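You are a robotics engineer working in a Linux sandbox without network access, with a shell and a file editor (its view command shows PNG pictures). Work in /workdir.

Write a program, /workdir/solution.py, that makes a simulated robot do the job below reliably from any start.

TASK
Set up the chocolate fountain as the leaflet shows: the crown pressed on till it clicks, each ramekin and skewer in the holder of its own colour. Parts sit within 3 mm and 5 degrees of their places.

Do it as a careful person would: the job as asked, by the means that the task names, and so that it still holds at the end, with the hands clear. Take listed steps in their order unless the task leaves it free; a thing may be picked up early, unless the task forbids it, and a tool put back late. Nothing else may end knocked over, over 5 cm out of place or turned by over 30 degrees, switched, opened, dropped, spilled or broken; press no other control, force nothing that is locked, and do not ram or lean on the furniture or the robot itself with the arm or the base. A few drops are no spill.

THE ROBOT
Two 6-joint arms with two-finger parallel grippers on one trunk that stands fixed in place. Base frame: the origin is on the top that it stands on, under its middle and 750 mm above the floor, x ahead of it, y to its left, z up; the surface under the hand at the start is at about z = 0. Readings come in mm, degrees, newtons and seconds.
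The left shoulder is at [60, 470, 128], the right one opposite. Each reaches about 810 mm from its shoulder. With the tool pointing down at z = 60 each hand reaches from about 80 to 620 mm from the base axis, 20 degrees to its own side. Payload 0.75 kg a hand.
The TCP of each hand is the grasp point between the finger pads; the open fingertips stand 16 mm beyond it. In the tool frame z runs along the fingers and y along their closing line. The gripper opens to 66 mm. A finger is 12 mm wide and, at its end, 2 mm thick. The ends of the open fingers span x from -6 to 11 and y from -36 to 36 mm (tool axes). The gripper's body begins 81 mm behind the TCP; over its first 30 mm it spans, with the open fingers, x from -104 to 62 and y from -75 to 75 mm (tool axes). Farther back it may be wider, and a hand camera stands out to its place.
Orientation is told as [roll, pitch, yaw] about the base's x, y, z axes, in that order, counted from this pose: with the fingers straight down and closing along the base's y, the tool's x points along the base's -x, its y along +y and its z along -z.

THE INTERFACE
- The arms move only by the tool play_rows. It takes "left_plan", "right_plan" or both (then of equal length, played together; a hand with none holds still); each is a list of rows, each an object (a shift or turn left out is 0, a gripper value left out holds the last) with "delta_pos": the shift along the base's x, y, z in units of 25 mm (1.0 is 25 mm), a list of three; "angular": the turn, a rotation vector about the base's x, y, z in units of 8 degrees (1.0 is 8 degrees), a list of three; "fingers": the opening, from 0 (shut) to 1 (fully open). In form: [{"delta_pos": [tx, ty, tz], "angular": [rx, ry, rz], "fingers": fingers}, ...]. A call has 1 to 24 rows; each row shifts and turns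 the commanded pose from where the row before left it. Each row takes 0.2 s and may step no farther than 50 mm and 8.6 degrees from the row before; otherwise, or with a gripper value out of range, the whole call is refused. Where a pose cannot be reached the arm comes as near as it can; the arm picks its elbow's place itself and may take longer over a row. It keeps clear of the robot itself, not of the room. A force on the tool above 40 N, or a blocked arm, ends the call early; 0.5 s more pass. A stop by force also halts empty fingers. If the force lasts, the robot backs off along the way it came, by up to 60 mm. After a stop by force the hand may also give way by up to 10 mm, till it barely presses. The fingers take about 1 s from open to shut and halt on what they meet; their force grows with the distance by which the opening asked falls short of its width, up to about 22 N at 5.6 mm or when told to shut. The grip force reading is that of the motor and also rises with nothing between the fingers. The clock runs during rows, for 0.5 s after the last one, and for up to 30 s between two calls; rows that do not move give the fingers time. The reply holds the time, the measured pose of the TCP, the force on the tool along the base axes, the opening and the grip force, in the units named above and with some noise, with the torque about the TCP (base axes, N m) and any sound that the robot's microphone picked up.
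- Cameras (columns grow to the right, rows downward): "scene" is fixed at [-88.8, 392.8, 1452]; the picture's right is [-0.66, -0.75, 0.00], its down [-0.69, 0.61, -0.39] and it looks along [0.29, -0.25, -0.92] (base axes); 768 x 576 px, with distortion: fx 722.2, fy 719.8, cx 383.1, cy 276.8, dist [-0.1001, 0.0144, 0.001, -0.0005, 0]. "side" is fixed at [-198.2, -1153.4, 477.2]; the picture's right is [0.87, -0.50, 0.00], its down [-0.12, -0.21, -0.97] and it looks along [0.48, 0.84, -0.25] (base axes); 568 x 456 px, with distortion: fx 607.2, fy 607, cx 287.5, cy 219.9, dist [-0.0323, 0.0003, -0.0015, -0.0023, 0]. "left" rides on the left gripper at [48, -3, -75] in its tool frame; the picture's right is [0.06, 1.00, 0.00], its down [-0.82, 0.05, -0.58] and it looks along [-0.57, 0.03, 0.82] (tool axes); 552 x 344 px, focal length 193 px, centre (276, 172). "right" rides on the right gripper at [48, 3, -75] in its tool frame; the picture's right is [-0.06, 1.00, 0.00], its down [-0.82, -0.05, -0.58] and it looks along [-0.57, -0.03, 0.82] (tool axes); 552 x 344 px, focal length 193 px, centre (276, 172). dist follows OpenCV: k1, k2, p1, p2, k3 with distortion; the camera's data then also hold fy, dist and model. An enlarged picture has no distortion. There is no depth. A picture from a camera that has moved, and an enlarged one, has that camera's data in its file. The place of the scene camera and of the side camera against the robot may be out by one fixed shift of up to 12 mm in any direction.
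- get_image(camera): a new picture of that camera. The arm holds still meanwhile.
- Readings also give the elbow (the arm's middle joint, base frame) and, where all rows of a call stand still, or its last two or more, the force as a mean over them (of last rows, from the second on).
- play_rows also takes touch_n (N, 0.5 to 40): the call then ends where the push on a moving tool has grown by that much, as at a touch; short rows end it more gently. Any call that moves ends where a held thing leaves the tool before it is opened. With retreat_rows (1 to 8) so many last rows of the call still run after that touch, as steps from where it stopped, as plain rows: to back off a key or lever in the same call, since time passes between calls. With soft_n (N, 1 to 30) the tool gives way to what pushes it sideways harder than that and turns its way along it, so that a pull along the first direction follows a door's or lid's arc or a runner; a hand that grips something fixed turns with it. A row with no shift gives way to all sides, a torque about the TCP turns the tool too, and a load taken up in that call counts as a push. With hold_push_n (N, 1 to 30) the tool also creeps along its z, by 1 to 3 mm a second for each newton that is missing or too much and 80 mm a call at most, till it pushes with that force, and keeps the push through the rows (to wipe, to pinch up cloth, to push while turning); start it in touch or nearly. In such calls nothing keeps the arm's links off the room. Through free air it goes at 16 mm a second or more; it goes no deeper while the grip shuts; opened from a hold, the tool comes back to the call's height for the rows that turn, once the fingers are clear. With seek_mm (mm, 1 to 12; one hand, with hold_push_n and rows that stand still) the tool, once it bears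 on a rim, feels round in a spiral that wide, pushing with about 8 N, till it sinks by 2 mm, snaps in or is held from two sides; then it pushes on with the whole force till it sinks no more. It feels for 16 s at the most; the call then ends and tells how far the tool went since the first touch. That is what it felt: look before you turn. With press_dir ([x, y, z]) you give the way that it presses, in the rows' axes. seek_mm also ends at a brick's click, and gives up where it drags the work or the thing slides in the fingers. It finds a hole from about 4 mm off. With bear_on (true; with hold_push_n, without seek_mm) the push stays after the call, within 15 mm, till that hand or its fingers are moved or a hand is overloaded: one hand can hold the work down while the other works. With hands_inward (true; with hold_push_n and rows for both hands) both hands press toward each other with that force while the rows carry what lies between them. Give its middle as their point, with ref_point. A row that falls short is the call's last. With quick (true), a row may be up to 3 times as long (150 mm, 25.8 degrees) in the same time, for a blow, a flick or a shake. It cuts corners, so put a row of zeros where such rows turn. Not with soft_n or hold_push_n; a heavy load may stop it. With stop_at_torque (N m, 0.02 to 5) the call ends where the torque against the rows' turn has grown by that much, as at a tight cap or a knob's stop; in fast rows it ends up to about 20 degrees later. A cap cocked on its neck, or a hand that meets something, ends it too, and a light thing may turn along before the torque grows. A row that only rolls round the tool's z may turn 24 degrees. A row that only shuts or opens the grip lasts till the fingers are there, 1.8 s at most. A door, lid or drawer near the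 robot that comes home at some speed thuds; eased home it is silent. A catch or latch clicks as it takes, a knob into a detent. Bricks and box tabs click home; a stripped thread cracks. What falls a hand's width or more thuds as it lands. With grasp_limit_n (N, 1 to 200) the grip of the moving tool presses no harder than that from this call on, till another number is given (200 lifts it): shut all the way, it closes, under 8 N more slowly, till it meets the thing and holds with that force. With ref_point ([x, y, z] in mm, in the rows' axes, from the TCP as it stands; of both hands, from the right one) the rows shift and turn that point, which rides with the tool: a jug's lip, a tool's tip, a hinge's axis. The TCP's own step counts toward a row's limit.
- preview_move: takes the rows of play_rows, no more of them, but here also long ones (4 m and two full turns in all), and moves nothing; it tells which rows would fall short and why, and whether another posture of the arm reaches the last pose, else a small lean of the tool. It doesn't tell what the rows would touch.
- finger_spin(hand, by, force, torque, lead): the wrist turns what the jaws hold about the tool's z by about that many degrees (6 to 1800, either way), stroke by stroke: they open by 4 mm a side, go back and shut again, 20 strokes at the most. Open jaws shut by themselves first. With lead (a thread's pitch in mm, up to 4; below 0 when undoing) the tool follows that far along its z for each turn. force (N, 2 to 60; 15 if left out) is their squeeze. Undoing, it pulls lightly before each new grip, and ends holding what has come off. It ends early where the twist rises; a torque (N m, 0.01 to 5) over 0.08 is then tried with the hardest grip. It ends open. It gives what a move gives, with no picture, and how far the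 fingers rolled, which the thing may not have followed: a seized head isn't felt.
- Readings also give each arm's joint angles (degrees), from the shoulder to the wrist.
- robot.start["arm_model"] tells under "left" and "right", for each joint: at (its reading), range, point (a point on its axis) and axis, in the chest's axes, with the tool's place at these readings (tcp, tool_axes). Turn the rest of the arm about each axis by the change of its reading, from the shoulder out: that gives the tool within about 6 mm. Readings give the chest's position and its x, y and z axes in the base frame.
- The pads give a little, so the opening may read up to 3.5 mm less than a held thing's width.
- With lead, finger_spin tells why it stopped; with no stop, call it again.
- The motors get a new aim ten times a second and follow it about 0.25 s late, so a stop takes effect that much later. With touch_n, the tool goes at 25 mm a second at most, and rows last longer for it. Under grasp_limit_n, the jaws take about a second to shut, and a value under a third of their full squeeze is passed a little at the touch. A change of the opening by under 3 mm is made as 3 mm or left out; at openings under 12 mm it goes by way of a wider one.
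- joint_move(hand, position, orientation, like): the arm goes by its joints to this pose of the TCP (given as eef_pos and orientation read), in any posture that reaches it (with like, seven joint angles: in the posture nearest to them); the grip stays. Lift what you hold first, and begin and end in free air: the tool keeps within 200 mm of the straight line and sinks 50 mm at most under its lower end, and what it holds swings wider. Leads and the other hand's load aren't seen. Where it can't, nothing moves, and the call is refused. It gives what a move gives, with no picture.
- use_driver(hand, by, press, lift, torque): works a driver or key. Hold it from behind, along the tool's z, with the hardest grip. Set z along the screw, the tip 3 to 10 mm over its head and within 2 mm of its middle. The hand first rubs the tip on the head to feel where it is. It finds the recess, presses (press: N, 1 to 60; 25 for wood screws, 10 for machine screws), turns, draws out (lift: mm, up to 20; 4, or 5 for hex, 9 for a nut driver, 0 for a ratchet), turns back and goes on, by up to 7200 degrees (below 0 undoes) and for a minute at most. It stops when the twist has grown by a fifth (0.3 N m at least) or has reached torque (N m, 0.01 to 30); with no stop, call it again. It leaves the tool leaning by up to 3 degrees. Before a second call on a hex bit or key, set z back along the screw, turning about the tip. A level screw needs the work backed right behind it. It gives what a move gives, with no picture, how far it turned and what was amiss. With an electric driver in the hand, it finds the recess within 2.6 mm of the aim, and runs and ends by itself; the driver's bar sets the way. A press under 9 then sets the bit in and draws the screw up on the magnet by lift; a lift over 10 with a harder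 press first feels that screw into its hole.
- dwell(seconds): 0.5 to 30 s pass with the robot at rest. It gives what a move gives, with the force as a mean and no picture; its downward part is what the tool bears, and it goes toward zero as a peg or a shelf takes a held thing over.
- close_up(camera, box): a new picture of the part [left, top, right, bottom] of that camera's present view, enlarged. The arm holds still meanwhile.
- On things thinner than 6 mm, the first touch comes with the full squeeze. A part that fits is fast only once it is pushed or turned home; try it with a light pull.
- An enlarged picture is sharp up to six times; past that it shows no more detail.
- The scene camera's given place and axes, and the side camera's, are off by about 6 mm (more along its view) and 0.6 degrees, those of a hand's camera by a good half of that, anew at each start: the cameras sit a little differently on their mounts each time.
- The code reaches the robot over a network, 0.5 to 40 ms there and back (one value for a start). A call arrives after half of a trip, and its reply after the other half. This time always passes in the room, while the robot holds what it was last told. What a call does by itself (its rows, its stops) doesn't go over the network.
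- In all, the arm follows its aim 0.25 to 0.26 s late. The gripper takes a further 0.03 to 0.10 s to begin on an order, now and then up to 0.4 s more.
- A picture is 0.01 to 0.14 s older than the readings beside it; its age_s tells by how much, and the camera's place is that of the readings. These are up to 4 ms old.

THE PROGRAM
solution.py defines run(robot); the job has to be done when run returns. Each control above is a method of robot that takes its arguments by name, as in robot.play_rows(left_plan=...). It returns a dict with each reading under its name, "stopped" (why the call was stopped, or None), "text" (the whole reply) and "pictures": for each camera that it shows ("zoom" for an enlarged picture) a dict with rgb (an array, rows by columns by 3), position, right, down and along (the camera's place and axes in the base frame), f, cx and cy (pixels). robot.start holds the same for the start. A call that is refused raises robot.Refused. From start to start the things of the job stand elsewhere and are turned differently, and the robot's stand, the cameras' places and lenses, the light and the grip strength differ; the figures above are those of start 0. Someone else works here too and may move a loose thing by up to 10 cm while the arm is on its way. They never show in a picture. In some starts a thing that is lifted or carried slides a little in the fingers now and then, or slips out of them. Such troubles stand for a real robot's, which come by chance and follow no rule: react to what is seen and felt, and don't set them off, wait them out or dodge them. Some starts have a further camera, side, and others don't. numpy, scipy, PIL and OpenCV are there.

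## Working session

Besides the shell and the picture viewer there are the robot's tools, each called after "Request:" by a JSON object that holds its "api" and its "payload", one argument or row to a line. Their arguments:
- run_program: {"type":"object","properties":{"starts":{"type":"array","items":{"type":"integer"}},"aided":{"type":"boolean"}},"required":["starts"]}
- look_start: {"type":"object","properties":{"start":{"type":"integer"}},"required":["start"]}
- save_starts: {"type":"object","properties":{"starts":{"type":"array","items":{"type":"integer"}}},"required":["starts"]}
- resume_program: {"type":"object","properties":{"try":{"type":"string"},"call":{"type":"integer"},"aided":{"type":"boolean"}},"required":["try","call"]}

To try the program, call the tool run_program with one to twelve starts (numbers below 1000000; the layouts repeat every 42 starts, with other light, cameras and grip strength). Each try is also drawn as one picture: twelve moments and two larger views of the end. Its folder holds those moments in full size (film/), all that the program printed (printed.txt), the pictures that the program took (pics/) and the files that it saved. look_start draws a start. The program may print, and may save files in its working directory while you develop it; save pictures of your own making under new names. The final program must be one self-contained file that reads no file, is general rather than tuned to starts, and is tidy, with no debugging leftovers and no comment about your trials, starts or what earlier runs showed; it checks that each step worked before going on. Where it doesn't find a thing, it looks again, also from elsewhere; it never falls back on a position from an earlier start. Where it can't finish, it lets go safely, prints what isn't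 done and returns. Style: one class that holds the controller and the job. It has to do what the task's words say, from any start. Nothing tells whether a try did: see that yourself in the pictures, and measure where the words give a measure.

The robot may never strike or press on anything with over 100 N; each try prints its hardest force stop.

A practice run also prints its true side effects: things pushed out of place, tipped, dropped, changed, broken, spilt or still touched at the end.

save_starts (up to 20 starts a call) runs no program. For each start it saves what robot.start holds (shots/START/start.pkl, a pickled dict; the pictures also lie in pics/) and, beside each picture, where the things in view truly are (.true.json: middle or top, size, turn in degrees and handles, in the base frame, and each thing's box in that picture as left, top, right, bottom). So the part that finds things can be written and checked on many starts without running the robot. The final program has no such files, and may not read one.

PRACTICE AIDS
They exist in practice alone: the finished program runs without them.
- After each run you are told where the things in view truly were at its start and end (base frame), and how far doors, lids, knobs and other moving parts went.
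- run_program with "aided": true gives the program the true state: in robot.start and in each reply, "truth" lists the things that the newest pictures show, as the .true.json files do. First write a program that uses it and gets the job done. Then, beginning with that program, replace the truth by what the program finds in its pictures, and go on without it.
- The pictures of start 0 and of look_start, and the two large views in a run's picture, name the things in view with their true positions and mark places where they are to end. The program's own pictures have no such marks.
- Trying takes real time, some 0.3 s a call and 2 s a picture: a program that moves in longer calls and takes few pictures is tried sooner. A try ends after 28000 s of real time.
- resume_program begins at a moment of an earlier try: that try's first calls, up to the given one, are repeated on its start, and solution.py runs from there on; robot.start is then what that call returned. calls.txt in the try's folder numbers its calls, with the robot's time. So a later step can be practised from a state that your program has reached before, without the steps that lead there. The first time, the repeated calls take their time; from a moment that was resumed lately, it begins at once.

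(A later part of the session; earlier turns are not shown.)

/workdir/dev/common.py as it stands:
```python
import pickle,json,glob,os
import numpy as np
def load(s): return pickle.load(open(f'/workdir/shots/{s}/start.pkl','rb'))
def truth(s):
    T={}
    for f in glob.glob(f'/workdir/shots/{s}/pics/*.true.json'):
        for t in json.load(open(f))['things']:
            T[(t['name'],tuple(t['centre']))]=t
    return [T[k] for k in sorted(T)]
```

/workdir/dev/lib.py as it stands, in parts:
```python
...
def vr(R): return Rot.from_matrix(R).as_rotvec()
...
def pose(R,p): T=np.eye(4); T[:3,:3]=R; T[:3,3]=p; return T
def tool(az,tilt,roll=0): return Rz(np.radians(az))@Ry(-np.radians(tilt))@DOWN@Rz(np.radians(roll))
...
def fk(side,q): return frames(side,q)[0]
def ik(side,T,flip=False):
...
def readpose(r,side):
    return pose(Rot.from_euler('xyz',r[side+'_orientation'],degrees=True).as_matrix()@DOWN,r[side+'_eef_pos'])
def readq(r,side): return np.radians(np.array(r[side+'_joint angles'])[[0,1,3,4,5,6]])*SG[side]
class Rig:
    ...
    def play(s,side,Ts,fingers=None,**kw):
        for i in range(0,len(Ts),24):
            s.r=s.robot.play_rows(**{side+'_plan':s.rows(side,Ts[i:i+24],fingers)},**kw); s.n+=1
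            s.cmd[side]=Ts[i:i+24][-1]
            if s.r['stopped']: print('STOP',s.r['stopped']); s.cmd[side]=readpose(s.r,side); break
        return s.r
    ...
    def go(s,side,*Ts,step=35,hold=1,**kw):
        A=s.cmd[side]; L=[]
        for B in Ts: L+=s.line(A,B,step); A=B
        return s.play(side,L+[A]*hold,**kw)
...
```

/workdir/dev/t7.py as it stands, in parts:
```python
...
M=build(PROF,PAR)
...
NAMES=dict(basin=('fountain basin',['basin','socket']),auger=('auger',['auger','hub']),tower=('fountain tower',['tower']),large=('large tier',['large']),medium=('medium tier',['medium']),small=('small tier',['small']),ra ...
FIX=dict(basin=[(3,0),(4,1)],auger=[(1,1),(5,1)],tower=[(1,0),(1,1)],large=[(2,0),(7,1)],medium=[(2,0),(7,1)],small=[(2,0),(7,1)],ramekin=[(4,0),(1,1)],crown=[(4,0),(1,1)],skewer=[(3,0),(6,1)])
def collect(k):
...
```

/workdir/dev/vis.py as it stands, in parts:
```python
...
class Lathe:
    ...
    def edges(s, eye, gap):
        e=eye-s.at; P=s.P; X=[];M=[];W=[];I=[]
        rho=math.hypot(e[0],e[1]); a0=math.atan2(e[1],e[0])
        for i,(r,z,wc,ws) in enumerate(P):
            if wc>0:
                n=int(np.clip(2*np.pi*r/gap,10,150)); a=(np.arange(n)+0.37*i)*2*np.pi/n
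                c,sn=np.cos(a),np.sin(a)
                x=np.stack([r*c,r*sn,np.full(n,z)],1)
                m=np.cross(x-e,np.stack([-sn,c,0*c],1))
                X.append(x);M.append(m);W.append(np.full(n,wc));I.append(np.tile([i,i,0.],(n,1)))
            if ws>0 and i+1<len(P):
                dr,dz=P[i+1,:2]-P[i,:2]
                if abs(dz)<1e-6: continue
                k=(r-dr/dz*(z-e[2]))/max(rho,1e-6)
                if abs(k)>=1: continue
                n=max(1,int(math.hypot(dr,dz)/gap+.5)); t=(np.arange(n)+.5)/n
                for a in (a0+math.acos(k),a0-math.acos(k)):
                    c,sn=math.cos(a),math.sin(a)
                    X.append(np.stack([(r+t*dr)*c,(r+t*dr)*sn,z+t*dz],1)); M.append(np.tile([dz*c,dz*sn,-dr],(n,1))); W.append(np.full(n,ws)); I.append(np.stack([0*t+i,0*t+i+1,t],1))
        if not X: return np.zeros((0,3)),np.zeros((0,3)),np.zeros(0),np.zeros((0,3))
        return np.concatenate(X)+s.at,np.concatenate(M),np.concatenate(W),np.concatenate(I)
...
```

```bash
cd /workdir/dev; cat t3.py t4.py t5.py; python - <<'E'
from common import *
import json
for t in truth(0): print(t)
E
```

```text
from bundle import *
import sys
M=build(PROF,PAR); allobs=[]
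for st in (8,11,20):
    L=pickle.load(open(f'../runs/007_start{st}/log.pkl','rb'))
    b=[t for t in L[0]['truth'] if t['name']=='fountain base'][0]['centre']
    B=pose(np.eye(3),[b[0],b[1],12]); out=[]
    for l in L:
        if l['tag']!='base': continue
        v=View(l['pic']); hand=l['cam']!='scene'
        c=v.T[:3,3]; cov=np.diag(([5]*3+[0.05]*3) if hand else ([8]*3+[0.008]*3))**2
        d,sc,C,n=fit(v,[(M['base'],B)],c,cov,spreads=(10,6,3,2))
        print(st,l['cam'],d[:3],np.degrees(d[3:]),'%.2f'%sc,n) if st==8 and l['cam']=='left' else 0
        v._maps={'r':(0,0,v.ridges()[2])}
        out.append((l,v,twist(d,c)@B,sc))
    allobs.append((B,out))
obs=[[v,'base',T,()] for B,out in allobs for l,v,T,sc in out]
P,Q=adjust(PROF,PAR,obs,['plate','ring','tube'],{'plate':[(1,0),(1,1)]},sigs=(1.5,1,1,.8,.8,.7))
k=0;res=[]
for B,out in allobs:
    r=[]
    for l,v,T,sc in out:
        r.append(dict(cam=l['cam'],read=v.T,true=B@inv(obs[k][2])@v.T,r=l['r'],cmd=l['cmd'],sc=sc)); k+=1
    res.append(r)
pickle.dump(res,open('calib.pkl','wb'))
from lib import *; from vis import inv,twist
from scipy.optimize import least_squares
res=pickle.load(open('calib.pkl','rb'))
def mount(side):
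    r=[x for x in res[0] if x['cam']==side]
    Ms=[inv(readpose(x['r'],side))@x['read'] for x in r]
    return pose(Rot.from_matrix([m[:3,:3] for m in Ms]).mean().as_matrix(),np.mean([m[:3,3] for m in Ms],0)), np.std([m[:3,3] for m in Ms],0)
for side in SH:
    for k in range(3):
        r=[x for x in res[k] if x['cam']==side]; Ms=[inv(readpose(x['r'],side))@x['read'] for x in r]
        print(side,k,np.mean([m[:3,3] for m in Ms],0),np.round(Rot.from_matrix([m[:3,:3] for m in Ms]).mean().as_matrix().T.ravel(),4).tolist())
def grav(side,q):
    T,F=frames(side,q); P=[F[1][0],F[2][0],F[3][0],F[4][0],F[5][0]]
    masses=[(0.8,0.5*(P[0]+P[1]),1),(0.35,0.5*(P[1]+P[2]),2),(0.4,0.5*(P[2]+P[3]),3),(0.1,0.5*(P[3]+P[4]),4),(0.7,T[:3,3]-95*T[:3,2]-10*T[:3,0],5)]
    return np.array([sum(np.cross(c-F[j][0],[0,0,-9.81*m])@F[j][1] for m,c,l in masses if l>=j) for j in range(6)])/1000
for k in range(3):
  for side in SH:
    Mt=mount(side)[0]; r=[x for x in res[k] if x['cam']==side and x['sc']>0.47]
    Q=[ik(side,x['read']@inv(Mt)) for x in r]; G=[grav(side,q) for q in Q]
    def resid(p,mode):
        out=[]
        for x,q,g in zip(r,Q,G):
            dq=np.radians(p[:6]+(p[12:18]*g if mode>0 else 0)+(p[18:24]*np.tanh(g/0.05) if mode>1 else 0))
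            C=fk(side,q+dq)@Mt@twist(np.r_[p[6:9],np.radians(p[9:12])],np.zeros(3))
            if mode>2: C=twist(np.r_[p[24:27],np.radians(p[27:30])],SH[side])@C
            out.append(np.r_[(C[:3,3]-x['true'][:3,3])/0.5,np.degrees(vr(C[:3,:3]@x['true'][:3,:3].T))/0.15])
        return np.r_[np.ravel(out),p/np.r_[[2]*6,[3]*3,[.4]*3,[2]*6,[.5]*6,[3]*3,[.5]*3]]
    for mode in (0,1,2,3):
        s=least_squares(resid,np.zeros(30),args=(mode,),loss='soft_l1'); e=s.fun[:-30].reshape(-1,6)*np.r_[[.5]*3,[.15]*3]
        print(k,side,mode,'rms',np.sqrt((e**2).mean(0)),*(['off',s.x[:6],'mnt',s.x[6:12],'c',s.x[12:18]] if mode in(1,) else ['b',s.x[18:24]] if mode==2 else [s.x[24:]] if mode==3 else []))
exec(open('t4.py').read().split("for side in SH:\n    for k")[0]); exec("def grav"+open('t4.py').read().split("def grav")[1].split("for k in range(3)")[0])
BASE=[(347,71,40),(347,-29,40),(347,71,40)]
def fk2(side,q,dl):
    p=SH[side]+dl[0]; R=np.eye(3)
    for i,(f,d) in enumerate(((Rz,(0,0,0)),(Ry,(59.55,0,300)),(Ry,(0,0,200)),(Rz,(0,0,100)),(Ry,(0,0,104.7)),(Rz,(0,0,95.05)))):
        R=R@f(q[i]); p=p+R@(np.array(d,float)+dl[i+1])
    return pose(R,p)
for k in range(3):
  for side in SH:
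    Mt=mount(side)[0]; r=[x for x in res[k] if x['cam']==side]; B=np.array(BASE[k],float)
    Q=[ik(side,x['read']@inv(Mt)) for x in r]; G=[grav(side,q) for q in Q]
    def resid(p,mode):
        out=[]
        for x,q,g in zip(r,Q,G):
            dq=np.radians(p[:6]+p[12:18]*g); dl=np.zeros((7,3))
            if mode>0: dl[0]=p[18:21]
            if mode>1: dl[1:6]=p[21:36].reshape(5,3)
            C=fk2(side,q+dq,dl)@Mt@twist(np.r_[p[6:9],np.radians(p[9:12])],np.zeros(3))
            E=C@inv(x['true'])
            out.append(np.r_[(E[:3,:3]@B+E[:3,3]-B)/0.4,np.degrees(vr(E[:3,:3]))/[.12,.12,.5]])
        return np.r_[np.ravel(out),p/np.r_[[2]*6,[3]*3,[.4]*3,[1]*6,[3]*3,[2]*15]]
    for mode in (0,1,2):
        s=least_squares(resid,np.zeros(36),args=(mode,),loss='soft_l1'); e=s.fun[:-36].reshape(-1,6)*np.r_[[.4]*3,[.12,.12,.5]]
        print(k,side,mode,'rms',np.sqrt((e**2).mean(0)),*(['off',s.x[:6],'mnt',s.x[6:12],'c',s.x[12:18]] if mode==0 else [s.x[18:21]] if mode==1 else [s.x[18:].round(1)]))
        if mode==0 and k==0 and side=='right':
            for x,ee,q in zip(r,e,Q): print('   %.2f'%x['sc'],ee,np.degrees(q).round())
{'name': 'auger', 'centre': [497.0, 443.0, 95.0], 'size': [21.0, 21.0, 142.0], 'yaw': -90.0, 'tilt': 0, 'foot_top_z': [24.0, 166.0], 'box': [500, 231, 532, 252]}
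{'name': 'dipping skewer', 'centre': [502.0, -302.0, 88.0], 'size': [12.0, 12.0, 128.0], 'yaw': -90.0, 'tilt': 2, 'foot_top_z': [24.0, 152.0], 'box': [24, 215, 63, 242]}
{'name': 'dipping skewer', 'centre': [502.0, -224.0, 88.0], 'size': [12.0, 12.0, 128.0], 'yaw': -90.0, 'tilt': 2, 'foot_top_z': [24.0, 152.0], 'box': [84, 202, 123, 242]}
{'name': 'dipping skewer', 'centre': [505.0, -186.0, 88.0], 'size': [12.0, 12.0, 128.0], 'yaw': -90.0, 'tilt': 2, 'foot_top_z': [24.0, 152.0]}
{'name': 'dipping skewer', 'centre': [505.0, -143.0, 88.0], 'size': [12.0, 12.0, 128.0], 'yaw': -90.0, 'tilt': 2, 'foot_top_z': [24.0, 152.0]}
{'name': 'dipping skewer', 'centre': [505.0, -108.0, 88.0], 'size': [12.0, 12.0, 128.0], 'yaw': -90.0, 'tilt': 2, 'foot_top_z': [24.0, 152.0], 'box': [172, 194, 197, 245]}
{'name': 'dipping skewer', 'centre': [506.0, -262.0, 88.0], 'size': [12.0, 12.0, 128.0], 'yaw': -90.0, 'tilt': 2, 'foot_top_z': [24.0, 152.0], 'box': [60, 213, 92, 245]}
{'name': 'fountain base', 'centre': [397.0, 71.0, 54.0], 'size': [276.0, 276.0, 84.0], 'yaw': -90.0, 'tilt': 0, 'foot_top_z': [12.0, 96.0], 'box': [212, 46, 376, 198]}
{'name': 'fountain basin', 'centre': [456.0, 308.0, 32.0], 'size': [152.0, 152.0, 40.0], 'yaw': -90.0, 'tilt': 0, 'foot_top_z': [12.0, 52.0], 'box': [387, 142, 462, 208]}
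{'name': 'fountain tower', 'centre': [410.0, -129.0, 77.0], 'size': [48.0, 48.0, 130.0], 'yaw': -90.0, 'tilt': 0, 'foot_top_z': [12.0, 142.0], 'box': [133, 127, 178, 198]}
{'name': 'large tier', 'centre': [332.0, 472.0, 27.0], 'size': [114.0, 111.0, 29.0], 'yaw': 159.0, 'tilt': 0, 'foot_top_z': [12.0, 41.0], 'box': [490, 79, 552, 145]}
{'name': 'marshmallow ramekin', 'centre': [318.0, -300.0, 34.0], 'size': [54.0, 54.0, 43.0], 'yaw': -90.0, 'tilt': 0, 'foot_top_z': [12.0, 55.0], 'box': [0, 55, 57, 104]}
{'name': 'medium tier', 'centre': [295.0, 308.0, 25.0], 'size': [90.0, 88.0, 26.0], 'yaw': -147.0, 'tilt': 0, 'foot_top_z': [12.0, 38.0], 'box': [421, 51, 489, 114]}
{'name': 'small tier', 'centre': [410.0, -217.0, 24.0], 'size': [68.0, 66.0, 24.0], 'yaw': -90.0, 'tilt': 0, 'foot_top_z': [12.0, 36.0], 'box': [102, 119, 145, 142]}
{'name': 'sponge ramekin', 'centre': [226.0, -287.0, 28.0], 'size': [54.0, 54.0, 43.0], 'yaw': 33.0, 'tilt': 22, 'foot_top_z': [-6.0, 62.0], 'box': [0, 0, 26, 19]}
{'name': 'strawberry ramekin', 'centre': [318.0, -124.0, 34.0], 'size': [54.0, 54.0, 43.0], 'yaw': -90.0, 'tilt': 0, 'foot_top_z': [12.0, 55.0], 'box': [134, 65, 184, 111]}
```

View /workdir/dev/a.png

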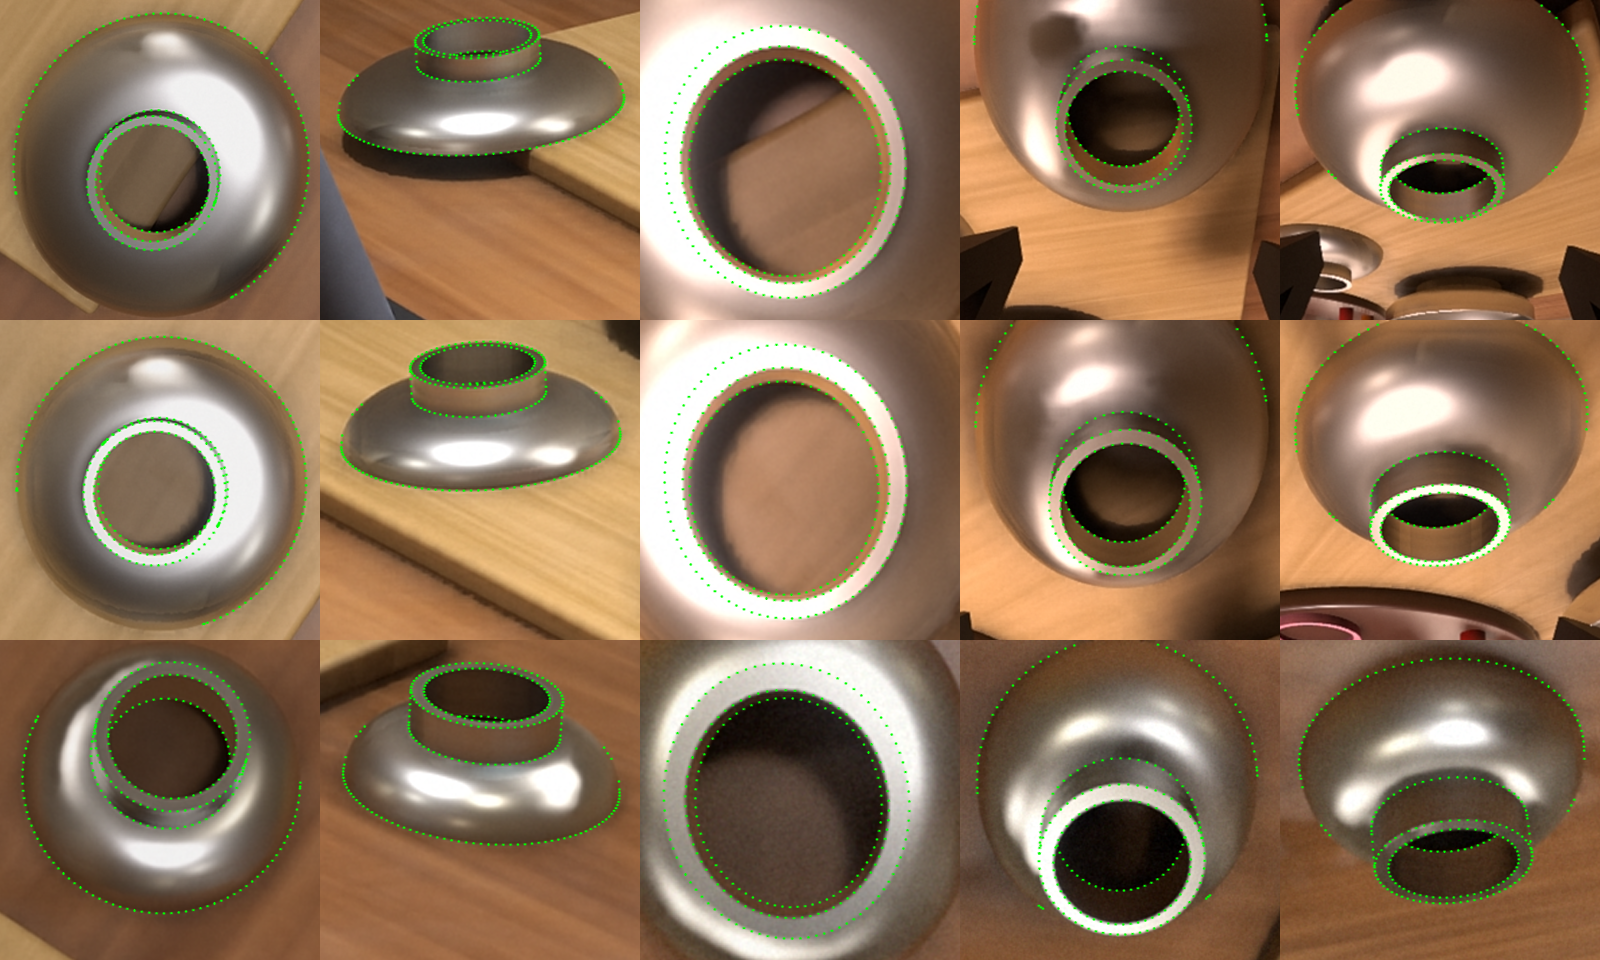

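```bash
cd /workdir/dev; python - <<'E'
s=open('vis.py').read()
old="""            if ws>0 and i+1<len(P):
                dr,dz"""
new="""            elif 0<i<len(P)-1 and ws>0 and P[i-1,3]>0 and r>0:
                n=int(np.clip(2*np.pi*r/gap,10,150)); a=(np.arange(n)+0.37*i)*2*np.pi/n
                c,sn=np.cos(a),np.sin(a); ro=e[0]*c+e[1]*sn-r
                f=[d[1]*ro-d[0]*(e[2]-z) for d in (P[i]-P[i-1],P[i+1]-P[i])]; k=f[0]*f[1]<0; n=k.sum(); c,sn=c[k],sn[k]
                x=np.stack([r*c,r*sn,np.full(n,z)],1)
                X.append(x);M.append(np.cross(x-e,np.stack([-sn,c,0*c],1)));W.append(np.full(n,ws));I.append(np.tile([i,i,0.],(n,1)))
            if ws>0 and i+1<len(P):
                dr,dz"""
assert old in s; open('vis.py','w').write(s.replace(old,new))
s=open('models0.py').read()
import re
s=re.sub(r"large=.*\n","large=[(21.4,16,0,0),(38,13,0,0),(50,8,0,0),(55,0,0,0),(57,0,1,1),(55.9,5,0,1),(50.5,11,0,1),(39,16.5,0,1),(24.6,19,1,1),(24.6,29,1,0),(21.4,29,1,0),(21.4,16,1,0)],\n",s)
s=re.sub(r"medium=.*\n","medium=[(18.4,13,0,0),(31,11,0,0),(39,6.5,0,0),(43,0,0,0),(45,0,1,1),(44.3,4.3,0,1),(40,9.3,0,1),(32,13.8,0,1),(21.6,16,1,1),(21.6,26,1,0),(18.4,26,1,0),(18.4,13,1,0)],\n",s)
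s=re.sub(r"small=.*\n","small=[(15.4,11,0,0),(24,9,0,0),(29,5.5,0,0),(32,0,0,0),(34,0,1,1),(33.5,3.8,0,1),(30.7,8.2,0,1),(25.3,12,0,1),(18.6,14,1,1),(18.6,24,1,0),(15.4,24,1,0),(15.4,11,1,0)],\n",s)
open('models0.py','w').write(s)
s=open('t7.py').read()
s=s.replace("large=[(2,0),(7,1)],medium=[(2,0),(7,1)],small=[(2,0),(7,1)]","large=[(4,0),(9,1)],medium=[(4,0),(9,1)],small=[(4,0),(9,1)]")
open('t7.py','w').write(s)
E
python t7.py large medium small | grep -v "^105"; python t7.py ramekin skewer base
```

```text
large [('sc', 0.81), ('si', 0.82), ('le', 0.69), ('sc', 0.91), ('si', 0.71), ('le', 0.78), ('le', 0.74), ('le', 0.81)]
scores [0.81 0.86 0.69 0.91 0.73 0.78 0.74 0.83]
large (21.4?,16.0?) (38.0?,13.0?) (50.0?,8.0?) (55.0?,-0.1) (57.0,-0.1) (55.6,5.3) (50.9,11.2) (40.9?,16.9?) (24.6,19.0) (24.6,29.0) (21.4,29.0) (21.4,15.8)
medium [('sc', 0.53), ('si', 0.7), ('sc', 0.89), ('si', 0.76), ('le', 0.67), ('le', 0.79), ('le', 0.85)]
scores [0.54 0.75 0.89 0.77 0.68 0.8  0.87]
medium (18.4?,13.0?) (31.0?,11.0?) (39.0?,6.5?) (43.0?,-0.0) (45.0,-0.0) (43.8,4.6) (40.1,9.7) (34.0?,13.7?) (21.6,16.1) (21.6,26.0) (18.4,26.0) (18.4,12.8)
small [('sc', 0.85), ('si', 0.4), ('ri', 0.75), ('ri', 0.74), ('ri', 0.76), ('sc', 0.83), ('si', 0.85), ('ri', 0.72), ('ri', 0.74), ('ri', 0.75)]
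scores [0.87 0.41 0.77 0.75 0.79 0.85 0.87 0.72 0.73 0.77]
small (15.4?,11.0?) (24.0?,9.0?) (29.0?,5.5?) (32.0?,-0.1) (34.0,-0.1) (33.5,3.4) (31.1,8.0) (26.8?,12.1?) (18.6,14.0) (18.6,24.0) (15.4,24.0) (15.4,10.9)
ramekin [('sc', 0.94), ('sc', 0.93), ('si', 0.62), ('si', 0.2), ('ri', 0.92), ('ri', 0.83), ('ri', 0.68), ('sc', 0.94), ('si', 0.62), ('ri', 0.89), ('ri', 0.78), ('ri', 0.57)]
scores [0.96 0.96 0.67 0.97 0.9  0.84 0.96 0.69 0.98 0.88 0.72]
ramekin (0.0,0.0) (22.0,0.0) (22.1,0.3?) (22.1,7.6) (27.0,12.6) (27.0,35.1) (24.8,35.1) (24.8,30.0?) (0.0,30.0?)
105.6 121.0
skewer [('sc', 0.76), ('si', 0.67), ('ri', 0.74), ('ri', 0.69), ('ri', 0.61), ('sc', 0.74), ('si', 0.71), ('ri', 0.72)]
scores [0.78 0.66 0.69 0.72 0.56 0.8  0.72 0.7 ]
skewer (0.0,-0.3?) (1.9,3.2?) (1.9,78.8?) (6.0,81.3?) (6.0,124.9?) (5.8,128.0) (0.0,128.0)
105.6 121.0
base [('sc', 0.47), ('sc', 0.34), ('sc', 0.32), ('sc', 0.26), ('si', 0.65), ('si', 0.56), ('si', 0.59), ('si', 0.52), ('ri', 0.6), ('ri', 0.58), ('sc', 0.68), ('sc', 0.64), ('sc', 0.64), ('sc', 0.68), ('si', 0.54), ('si', 0.54), ('si', 0.5), ('si', 0.51), ('le', 0.67), ('le', 0.74), ('le', 0.63), ('ri', 0.3), ('ri', 0.56)]
scores [0.47 0.36 0.32 0.29 0.67 0.65 0.66 0.63 0.75 0.72 0.73 0.62 0.67 0.71 0.57 0.57 0.54 0.55 0.72 0.84 0.67 0.29 0.64]
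plate (0.0,0.0) (138.0,0.0) (138.0,10.9) (136.0?,12.0) (63.1,12.0) (57.4,66.3) (57.4,72.3) (48.8,72.3) (45.9,69.0?) (45.9,66.3) (1.8,66.3) (1.8,83.0?) (2.0,84.5) (0.0,84.5)
ring (27.2,11.4) (27.2,17.6) (25.5?,17.6) (23.0,15.5) (23.0,11.7)
tube (7.8,11.9) (7.8,42.2) (5.5,42.2) (2.5,39.0) (2.5,12.0?)
105.14890693088932 121.12882707254712
```

View /workdir/dev/a.png

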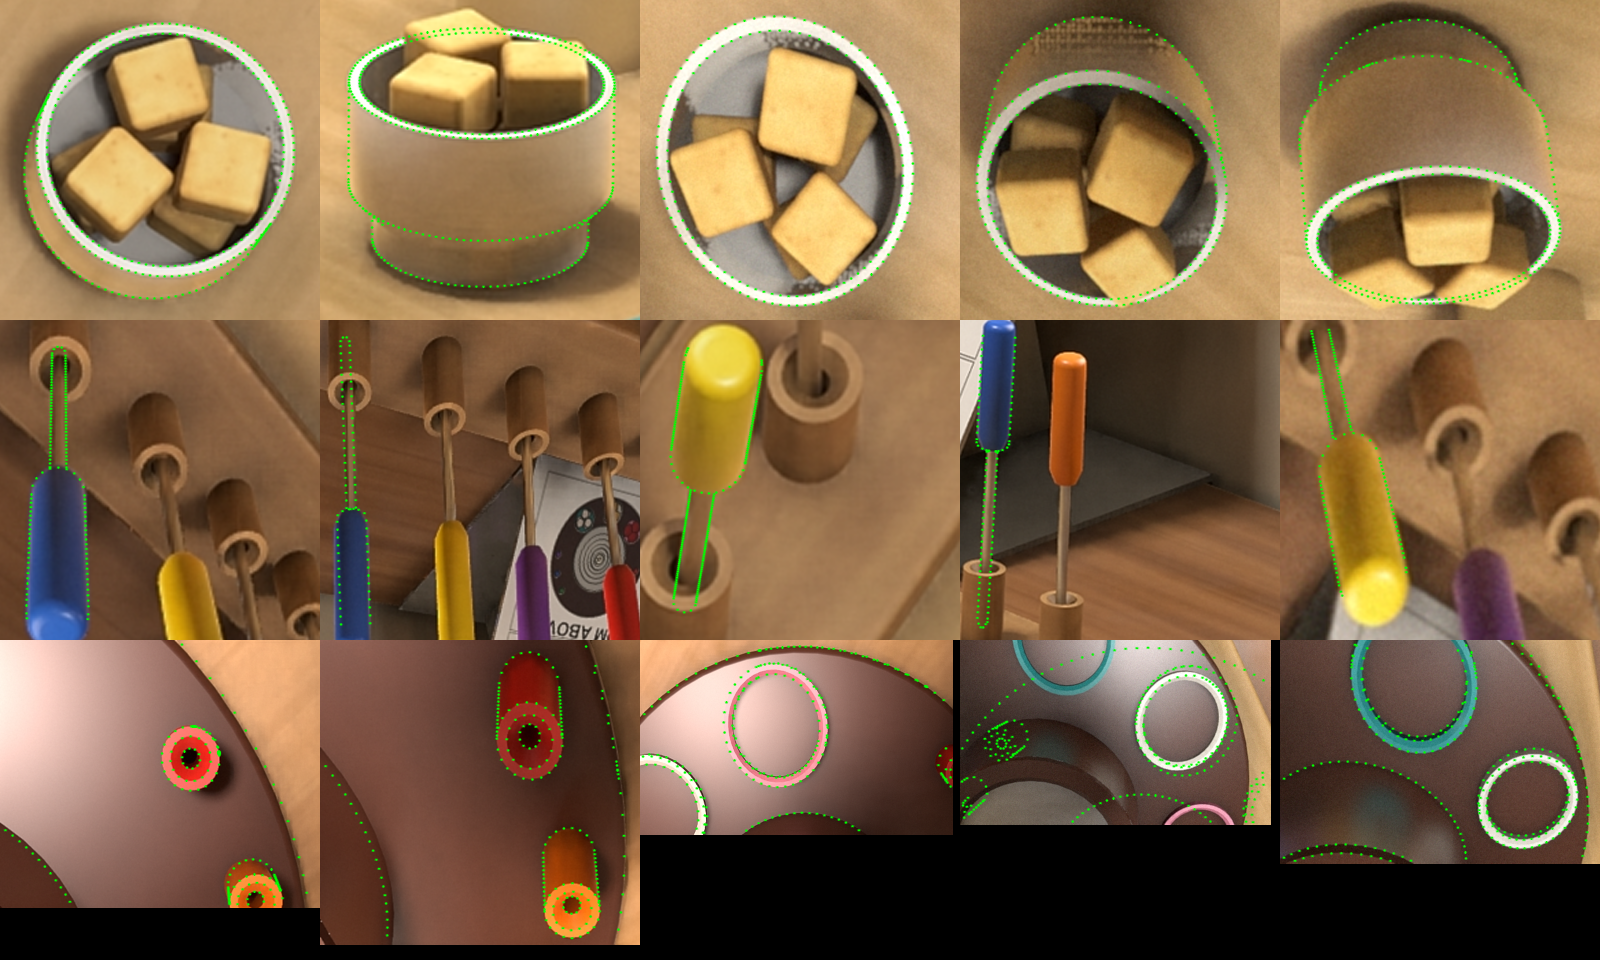

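```bash
cd /workdir; cat > solution.py <<'E'
import sys; sys.path.insert(0,'/workdir/dev')
from lib import *
def run(robot):
    g=Rig(robot); out=[]
    park={'left':pose(tool(20,0),[300,560,320]),'right':pose(tool(-20,0),[300,-560,320])}
    for s in park:
        A=g.cmd[s].copy(); A[2,3]=320; g.go(s,A,park[s])
    s='right'
    for X in (pose(tool(60,45),[350,40,300]),pose(tool(20,10),[350,-350,220])):
        g.go(s,X,hold=2); q0=ik(s,X)
        def rq(): return ik(s,readpose(g.r,s))
        def show(t,q): print(t,np.degrees(q-q0),np.degrees(rq()-q0),np.array(g.r[s+'_ft_force']))
        for a in [1,2,1.7,1.4,1.1,.8,.5,.2,-.1,-.4,-.7,-1,-2,-1,0,.5,1,1.1,1.2,1.3]:
            q=q0+np.radians(a); g.play(s,[fk(s,q)]*2); show('%4.1f'%a,q)
        g.play(s,[fk(s,q)]*15); show('wait',q)
        for rep in range(3):
            q=q0+np.radians([0,.3,-.3][rep]); amp=np.linspace(1.6,0.3,11)*(-1)**np.arange(11)
            g.play(s,[fk(s,q+np.radians(a)) for a in np.repeat(amp,2)]+[fk(s,q)]*2); show('dith',q)
E
```

```text
(no output)
```

Request:
{"api": "run_program", "payload": {
  "starts": [4]
}}

```text
start 4: the program crashed; ended at 31 s after 25 calls; force stops 0; side effects: none; picture: runs/009_start4/film.png
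truly, at the start (base frame, mm): fountain base middle [347.0, 21.0, 54.0], turned -90.0 degrees; fountain basin middle [406.0, 258.0, 32.0], turned -90.0 degrees; auger middle [447.0, 393.0, 95.0], turned -90.0 degrees; fountain tower middle [360.0, -179.0, 77.0], turned -90.0 degrees; large tier middle [318.0, 419.0, 27.0], turned 11.0 degrees; medium tier middle [195.0, 272.0, 25.0], turned -124.0 degrees; small tier middle [360.0, -267.0, 24.0], turned -90.0 degrees; strawberry ramekin middle [268.0, -174.0, 34.0], turned -90.0 degrees; sponge ramekin middle [280.0, -277.0, 34.0], turned 88.0 degrees; marshmallow ramekin middle [280.0, -367.0, 34.0], turned 178.0 degrees; dipping skewer middle [455.0, -193.0, 88.0], turned -90.0 degrees; dipping skewer middle [452.0, -352.0, 88.0], turned -90.0 degrees; dipping skewer middle [452.0, -274.0, 88.0], turned -90.0 degrees; dipping skewer middle [455.0, -158.0, 88.0], turned -90.0 degrees; dipping skewer middle [456.0, -312.0, 88.0], turned -90.0 degrees; dipping skewer middle [455.0, -236.0, 88.0], turned -90.0 degrees
truly, at the end (base frame, mm): fountain base middle [347.0, 21.0, 54.0], turned -90.0 degrees; fountain basin middle [406.0, 258.0, 32.0], turned -90.0 degrees; auger middle [447.0, 393.0, 95.0], turned -90.0 degrees; fountain tower middle [360.0, -179.0, 77.0], turned -90.0 degrees; large tier middle [318.0, 419.0, 27.0], turned 11.0 degrees; medium tier middle [195.0, 272.0, 25.0], turned -124.0 degrees; small tier middle [360.0, -267.0, 24.0], turned -90.0 degrees; strawberry ramekin middle [268.0, -174.0, 34.0], turned -90.0 degrees; sponge ramekin middle [280.0, -277.0, 34.0], turned 88.0 degrees; marshmallow ramekin middle [280.0, -367.0, 34.0], turned 178.0 degrees; dipping skewer middle [455.0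, -193.0, 88.0], turned -90.0 degrees; dipping skewer middle [452.0, -352.0, 88.0], turned -90.0 degrees; dipping skewer middle [452.0, -274.0, 88.0], turned -90.0 degrees; dipping skewer middle [455.0, -158.0, 88.0], turned -90.0 degrees; dipping skewer middle [456.0, -312.0, 88.0], turned -90.0 degrees; dipping skewer middle [455.0, -236.0, 88.0], turned -90.0 degrees
 1.7 1.7 1.7 1.7] [1.46 1.64 2.4  2.56 1.65 0.95] [ -7.5 -13.6  -5.9]
 1.4 [1.4 1.4 1.4 1.4 1.4 1.4] [1.23 1.68 2.27 2.13 0.96 0.81] [2.3 4.  2.6]
 1.1 [1.1 1.1 1.1 1.1 1.1 1.1] [0.88 1.6  2.26 2.07 0.78 0.41] [-2.5 -5.4 -4.4]
 0.8 [0.8 0.8 0.8 0.8 0.8 0.8] [ 0.5   1.66  1.65  2.1   0.65 -0.14] [-1.9 -2.3 -4.7]
 0.5 [0.5 0.5 0.5 0.5 0.5 0.5] [ 0.36  1.61  1.19  1.46  0.58 -0.12] [ 1.2  2.3 -3. ]
 0.2 [0.2 0.2 0.2 0.2 0.2 0.2] [-0.06  1.59  0.89  1.38  0.32 -0.69] [ 1.4  3.2 -4.2]
-0.1 [-0.1 -0.1 -0.1 -0.1 -0.1 -0.1] [-0.3   1.24  0.79  0.78 -0.43 -0.89] [ 5.3 11.7  1.4]
-0.4 [-0.4 -0.4 -0.4 -0.4 -0.4 -0.4] [-0.63  1.16  0.38  0.57 -0.54 -1.21] [ 1.8  4.  -3.9]
-0.7 [-0.7 -0.7 -0.7 -0.7 -0.7 -0.7] [-0.82  0.78  0.14  0.01 -0.94 -1.22] [ 5.   7.9 -0.3]
-1.0 [-1. -1. -1. -1. -1. -1.] [-1.2   0.53 -0.35 -0.02 -1.1  -1.72] [ 6.2 10.5  1.8]
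-2.0 [-2. -2. -2. -2. -2. -2.] [-2.37 -0.68 -0.83 -0.92 -2.23 -2.79] [ 2.1  3.8 -2.8]
-1.0 [-1. -1. -1. -1. -1. -1.] [-1.36 -0.77 -0.07 -0.28 -1.72 -2.04] [3.9 8.8 5.1]
 0.0 [0. 0. 0. 0. 0. 0.] [-0.26 -0.23  0.26  0.63 -0.24 -0.98] [-0.3 -0.2  2.8]
 0.5 [0.5 0.5 0.5 0.5 0.5 0.5] [ 0.09  0.31  0.8   1.16  0.07 -0.39] [-0.5 -1.1  2.7]
 1.0 [1. 1. 1. 1. 1. 1.] [0.74 0.67 1.55 1.45 0.44 0.53] [-0.7  0.6  2.9]
 1.1 [1.1 1.1 1.1 1.1 1.1 1.1] [0.74 0.9  1.71 1.68 0.73 0.57] [-4.4 -5.2 -2.2]
 1.2 [1.2 1.2 1.2 1.2 1.2 1.2] [0.94 0.87 2.02 1.6  0.54 0.91] [0.2 0.8 4.7]
 1.3 [1.3 1.3 1.3 1.3 1.3 1.3] [0.9  1.12 2.16 2.07 0.75 0.48] [-4.4 -9.3 -3.6]
wait [1.3 1.3 1.3 1.3 1.3 1.3] [0.95 1.2  2.03 1.91 0.9  0.62] [-4.  -7.5 -3.7]
Traceback (most recent call last):
  File "solution.py", line 18, in run
    g.play(s,[fk(s,q+np.radians(a)) for a in np.repeat(amp,2)]+[fk(s,q)]*2); show('dith',q)
    ~~~~~~^^^^^^^^^^^^^^^^^^^^^^^^^^^^^^^^^^^^^^^^^^^^^^^^^^^^^^^^^^^^^^^^^
  File "/workdir/dev/lib.py", line 47, in play
    s.r=s.robot.play_rows(**{side+'_plan':s.rows(side,Ts[i:i+24],fingers)},**kw); s.n+=1
        ~~~~~~~~~~~~~~~~~^^^^^^^^^^^^^^^^^^^^^^^^^^^^^^^^^^^^^^^^^^^^^^^^^^^^^^^
Refused: row 3 steps farther than a row can; nothing moved
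```

```bash
cd /workdir; head -5 runs/009_start4/printed.txt; cat > solution.py <<'E'
import sys; sys.path.insert(0,'/workdir/dev')
from lib import *
def run(robot):
    g=Rig(robot); out=[]
    park={'left':pose(tool(20,0),[300,560,320]),'right':pose(tool(-20,0),[300,-560,320])}
    for s in park:
        A=g.cmd[s].copy(); A[2,3]=320; g.go(s,A,park[s])
    s='right'; f=open('out.txt','w')
    for X in (pose(tool(60,45),[350,40,300]),):
        g.go(s,X,hold=2); q0=ik(s,X)
        def rq(): return ik(s,readpose(g.r,s))
        def show(t,q):
            T=readpose(g.r,s); C=fk(s,q); print(t,np.degrees(rq()-q),np.degrees(readq(g.r,s)-q).round(1),T[:3,3]-C[:3,3],np.array(g.r[s+'_ft_force']),file=f)
        for k in range(5):
            g.play(s,[X]); show('zero',q0)
        for k in range(4):
            g.r=robot.dwell(seconds=1); show('dwell',q0)
        for k in range(3):
            g.r=robot.play_rows(left_plan=[{}]*3); show('other',q0)
        for k in range(3):
            g.r=robot.get_image(camera='right'); show('pic',q0)
        for rep in range(6):
            q=q0+np.radians([0,0,0,.3,-.3,0][rep]); amp=np.linspace(.9,0.2,11)*(-1)**np.arange(11)
            g.play(s,[fk(s,q+np.radians(a)) for a in np.repeat(amp,2)]+[fk(s,q)]*2); show('dith',q)
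        for k in range(3):
            g.play(s,[X]*20); show('zero20',q0)
E
```

```text
 1.0 [1. 1. 1. 1. 1. 1.] [0.7  0.61 1.63 1.53 0.31 0.3 ] [-0.8 -1.4  3.4]
 2.0 [2. 2. 2. 2. 2. 2.] [1.51 1.49 2.82 2.64 1.26 0.92] [-0.8 -0.8  2.1]
 1.7 [1.7 1.7 1.7 1.7 1.7 1.7] [1.46 1.64 2.4  2.56 1.65 0.95] [ -7.5 -13.6  -5.9]
 1.4 [1.4 1.4 1.4 1.4 1.4 1.4] [1.23 1.68 2.27 2.13 0.96 0.81] [2.3 4.  2.6]
 1.1 [1.1 1.1 1.1 1.1 1.1 1.1] [0.88 1.6  2.26 2.07 0.78 0.41] [-2.5 -5.4 -4.4]
```

Request:
{"api": "run_program", "payload": {
  "starts": [4]
}}

```text
start 4: the program crashed; ended at 22 s after 16 calls; force stops 0; side effects: none; picture: runs/010_start4/film.png
truly, at the start (base frame, mm): fountain base middle [347.0, 21.0, 54.0], turned -90.0 degrees; fountain basin middle [406.0, 258.0, 32.0], turned -90.0 degrees; auger middle [447.0, 393.0, 95.0], turned -90.0 degrees; fountain tower middle [360.0, -179.0, 77.0], turned -90.0 degrees; large tier middle [318.0, 419.0, 27.0], turned 11.0 degrees; medium tier middle [195.0, 272.0, 25.0], turned -124.0 degrees; small tier middle [360.0, -267.0, 24.0], turned -90.0 degrees; strawberry ramekin middle [268.0, -174.0, 34.0], turned -90.0 degrees; sponge ramekin middle [280.0, -277.0, 34.0], turned 88.0 degrees; marshmallow ramekin middle [280.0, -367.0, 34.0], turned 178.0 degrees; dipping skewer middle [455.0, -193.0, 88.0], turned -90.0 degrees; dipping skewer middle [452.0, -352.0, 88.0], turned -90.0 degrees; dipping skewer middle [452.0, -274.0, 88.0], turned -90.0 degrees; dipping skewer middle [455.0, -158.0, 88.0], turned -90.0 degrees; dipping skewer middle [456.0, -312.0, 88.0], turned -90.0 degrees; dipping skewer middle [455.0, -236.0, 88.0], turned -90.0 degrees
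truly, at the end (base frame, mm): fountain base middle [347.0, 21.0, 54.0], turned -90.0 degrees; fountain basin middle [406.0, 258.0, 32.0], turned -90.0 degrees; auger middle [447.0, 393.0, 95.0], turned -90.0 degrees; fountain tower middle [360.0, -179.0, 77.0], turned -90.0 degrees; large tier middle [318.0, 419.0, 27.0], turned 11.0 degrees; medium tier middle [195.0, 272.0, 25.0], turned -124.0 degrees; small tier middle [360.0, -267.0, 24.0], turned -90.0 degrees; strawberry ramekin middle [268.0, -174.0, 34.0], turned -90.0 degrees; sponge ramekin middle [280.0, -277.0, 34.0], turned 88.0 degrees; marshmallow ramekin middle [280.0, -367.0, 34.0], turned 178.0 degrees; dipping skewer middle [455.0, -193.0, 88.0], turned -90.0 degrees; dipping skewer middle [452.0, -352.0, 88.0], turned -90.0 degrees; dipping skewer middle [452.0, -274.0, 88.0], turned -90.0 degrees; dipping skewer middle [455.0, -158.0, 88.0], turned -90.0 degrees; dipping skewer middle [456.0, -312.0, 88.0], turned -90.0 degrees; dipping skewer middle [455.0, -236.0, 88.0], turned -90.0 degrees
Traceback (most recent call last):
  File "solution.py", line 21, in run
    g.r=robot.get_image(camera='right'); show('pic',q0)
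                                         ~~~~^^^^^^^^^^
  File "solution.py", line 13, in show
    T=readpose(g.r,s); C=fk(s,q); print(t,np.degrees(rq()-q),np.degrees(readq(g.r,s)-q).round(1),T[:3,3]-C[:3,3],np.array(g.r[s+'_ft_force']),file=f)
  File "/workdir/dev/lib.py", line 33, in readpose
    return pose(Rot.from_euler('xyz',r[side+'_orientation'],degrees=True).as_matrix()@DOWN,r[side+'_eef_pos'])
                                     ~^^^^^^^^^^^^^^^^^^^^^
KeyError: 'right_orientation'
```

```bash
cd /workdir; cat runs/010_start4/out.txt
```

```text
zero [-0.49 -0.38  1.28  0.87 -0.3  -0.72] [-0.5 -0.3  1.1  0.8 -0.2 -0.7] [ 0.9 -3.5 -5.1] [ -6.8 -11.4  -4.8]
zero [-0.48 -0.36  1.22  0.87 -0.26 -0.71] [-0.5 -0.3  1.1  0.8 -0.2 -0.7] [ 0.9 -3.4 -5. ] [ -7.5 -10.9  -4.9]
zero [-0.49 -0.33  1.15  0.87 -0.23 -0.72] [-0.5 -0.2  1.1  0.8 -0.2 -0.7] [ 1.  -3.3 -4.9] [ -5.9 -10.6  -3.8]
zero [-0.48 -0.3   1.1   0.87 -0.2  -0.71] [-0.5 -0.2  1.1  0.8 -0.2 -0.7] [ 1.  -3.2 -4.8] [-5.6 -8.7 -4.3]
zero [-0.47 -0.34  1.19  0.86 -0.35 -0.7 ] [-0.5 -0.2  1.1  0.8 -0.2 -0.7] [ 1.  -3.1 -4.7] [-5.9 -9.6 -4. ]
dwell [-0.48 -0.26  1.09  0.86 -0.33 -0.7 ] [-0.5 -0.2  1.   0.8 -0.2 -0.7] [ 1.2 -2.8 -4.8] [-4.6 -8.  -2.6]
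dwell [-0.46 -0.22  1.    0.85 -0.28 -0.69] [-0.5 -0.2  1.   0.8 -0.3 -0.7] [ 1.2 -2.6 -4.7] [-5.7 -8.  -1.9]
dwell [-0.46 -0.2   0.97  0.85 -0.27 -0.68] [-0.5 -0.2  0.9  0.8 -0.3 -0.7] [ 1.2 -2.5 -4.7] [-5.  -7.4 -1.9]
dwell [-0.46 -0.17  0.9   0.85 -0.24 -0.69] [-0.5 -0.1  0.9  0.8 -0.3 -0.7] [ 1.3 -2.4 -4.6] [-4.9 -7.2 -1.9]
other [-0.45 -0.21  1.02  0.85 -0.41 -0.68] [-0.5 -0.1  0.9  0.8 -0.3 -0.7] [ 1.3 -2.3 -4.6] [-3.6 -6.8 -3.2]
other [-0.44 -0.16  0.86  0.83 -0.3  -0.66] [-0.5 -0.1  0.9  0.8 -0.3 -0.7] [ 1.3 -2.1 -4.2] [-3.  -5.9 -1.5]
other [-0.43 -0.14  0.83  0.83 -0.29 -0.65] [-0.5 -0.1  0.9  0.8 -0.3 -0.7] [ 1.3 -2.  -4.2] [-3.2 -5.6 -2.2]
```

```bash
cd /workdir; cat > solution.py <<'E'
import sys; sys.path.insert(0,'/workdir/dev')
from lib import *
def run(robot):
    g=Rig(robot); out=[]
    park={'left':pose(tool(20,0),[300,560,320]),'right':pose(tool(-20,0),[300,-560,320])}
    for s in park:
        A=g.cmd[s].copy(); A[2,3]=320; g.go(s,A,park[s])
    s='right'; f=open('out.txt','w')
    for X in (pose(tool(60,45),[350,40,300]),):
        g.go(s,X,hold=2); q0=ik(s,X)
        def show(t,q):
            T=readpose(g.r,s); C=fk(s,q); print(t,np.degrees(readq(g.r,s)-q).round(1),T[:3,3]-C[:3,3],np.degrees(vr(T[:3,:3]@C[:3,:3].T)).round(1),np.array(g.r[s+'_ft_force']),file=f)
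        for rep in range(8):
            q=q0+np.radians([0,0,0,.1,.2,.3,-.3,0][rep]); amp=np.linspace(.9,0.2,11)*(-1)**np.arange(11)
            g.play(s,[fk(s,q+np.radians(a)) for a in np.repeat(amp,2)]+[fk(s,q)]*2); show('dith',q)
        for rep in range(4):
            q=q0; amp=np.linspace(.9,0.1,10)*(-1)**np.arange(10)
            g.play(s,[fk(s,q+np.radians(a)) for a in amp]+[fk(s,q)]*1); show('fast',q)
        for k in list(range(1,9))+list(range(7,-1,-1)):
            Y=X.copy(); Y[0,3]+=k*.7; g.play(s,[Y]); show('x%d'%k,ik(s,Y))
        for k in range(2):
            g.play(s,[X]*20); show('zero20',q0)
        print(list(robot.get_image(camera='right').keys()),file=f)
E
```

```text
(no output)
```

Request:
{"api": "run_program", "payload": {
  "starts": [4]
}}

```text
start 4: the program ran to its end; ended at 83 s after 34 calls; force stops 0; side effects: none; picture: runs/011_start4/film.png
truly, at the start (base frame, mm): fountain base middle [347.0, 21.0, 54.0], turned -90.0 degrees; fountain basin middle [406.0, 258.0, 32.0], turned -90.0 degrees; auger middle [447.0, 393.0, 95.0], turned -90.0 degrees; fountain tower middle [360.0, -179.0, 77.0], turned -90.0 degrees; large tier middle [318.0, 419.0, 27.0], turned 11.0 degrees; medium tier middle [195.0, 272.0, 25.0], turned -124.0 degrees; small tier middle [360.0, -267.0, 24.0], turned -90.0 degrees; strawberry ramekin middle [268.0, -174.0, 34.0], turned -90.0 degrees; sponge ramekin middle [280.0, -277.0, 34.0], turned 88.0 degrees; marshmallow ramekin middle [280.0, -367.0, 34.0], turned 178.0 degrees; dipping skewer middle [455.0, -193.0, 88.0], turned -90.0 degrees; dipping skewer middle [452.0, -352.0, 88.0], turned -90.0 degrees; dipping skewer middle [452.0, -274.0, 88.0], turned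 -90.0 degrees; dipping skewer middle [455.0, -158.0, 88.0], turned -90.0 degrees; dipping skewer middle [456.0, -312.0, 88.0], turned -90.0 degrees; dipping skewer middle [455.0, -236.0, 88.0], turned -90.0 degrees
truly, at the end (base frame, mm): fountain base middle [347.0, 21.0, 54.0], turned -90.0 degrees; fountain basin middle [406.0, 258.0, 32.0], turned -90.0 degrees; auger middle [447.0, 393.0, 95.0], turned -90.0 degrees; fountain tower middle [360.0, -179.0, 77.0], turned -90.0 degrees; large tier middle [318.0, 419.0, 27.0], turned 11.0 degrees; medium tier middle [195.0, 272.0, 25.0], turned -124.0 degrees; small tier middle [360.0, -267.0, 24.0], turned -90.0 degrees; strawberry ramekin middle [268.0, -174.0, 34.0], turned -90.0 degrees; sponge ramekin middle [280.0, -277.0, 34.0], turned 88.0 degrees; marshmallow ramekin middle [280.0, -367.0, 34.0], turned 178.0 degrees; dipping skewer middle [455.0, -193.0, 88.0], turned -90.0 degrees; dipping skewer middle [452.0, -352.0, 88.0], turned -90.0 degrees; dipping skewer middle [452.0, -274.0, 88.0], turned -90.0 degrees; dipping skewer middle [455.0, -158.0, 88.0], turned -90.0 degrees; dipping skewer middle [456.0, -312.0, 88.0], turned -90.0 degrees; dipping skewer middle [455.0, -236.0, 88.0], turned -90.0 degrees
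```

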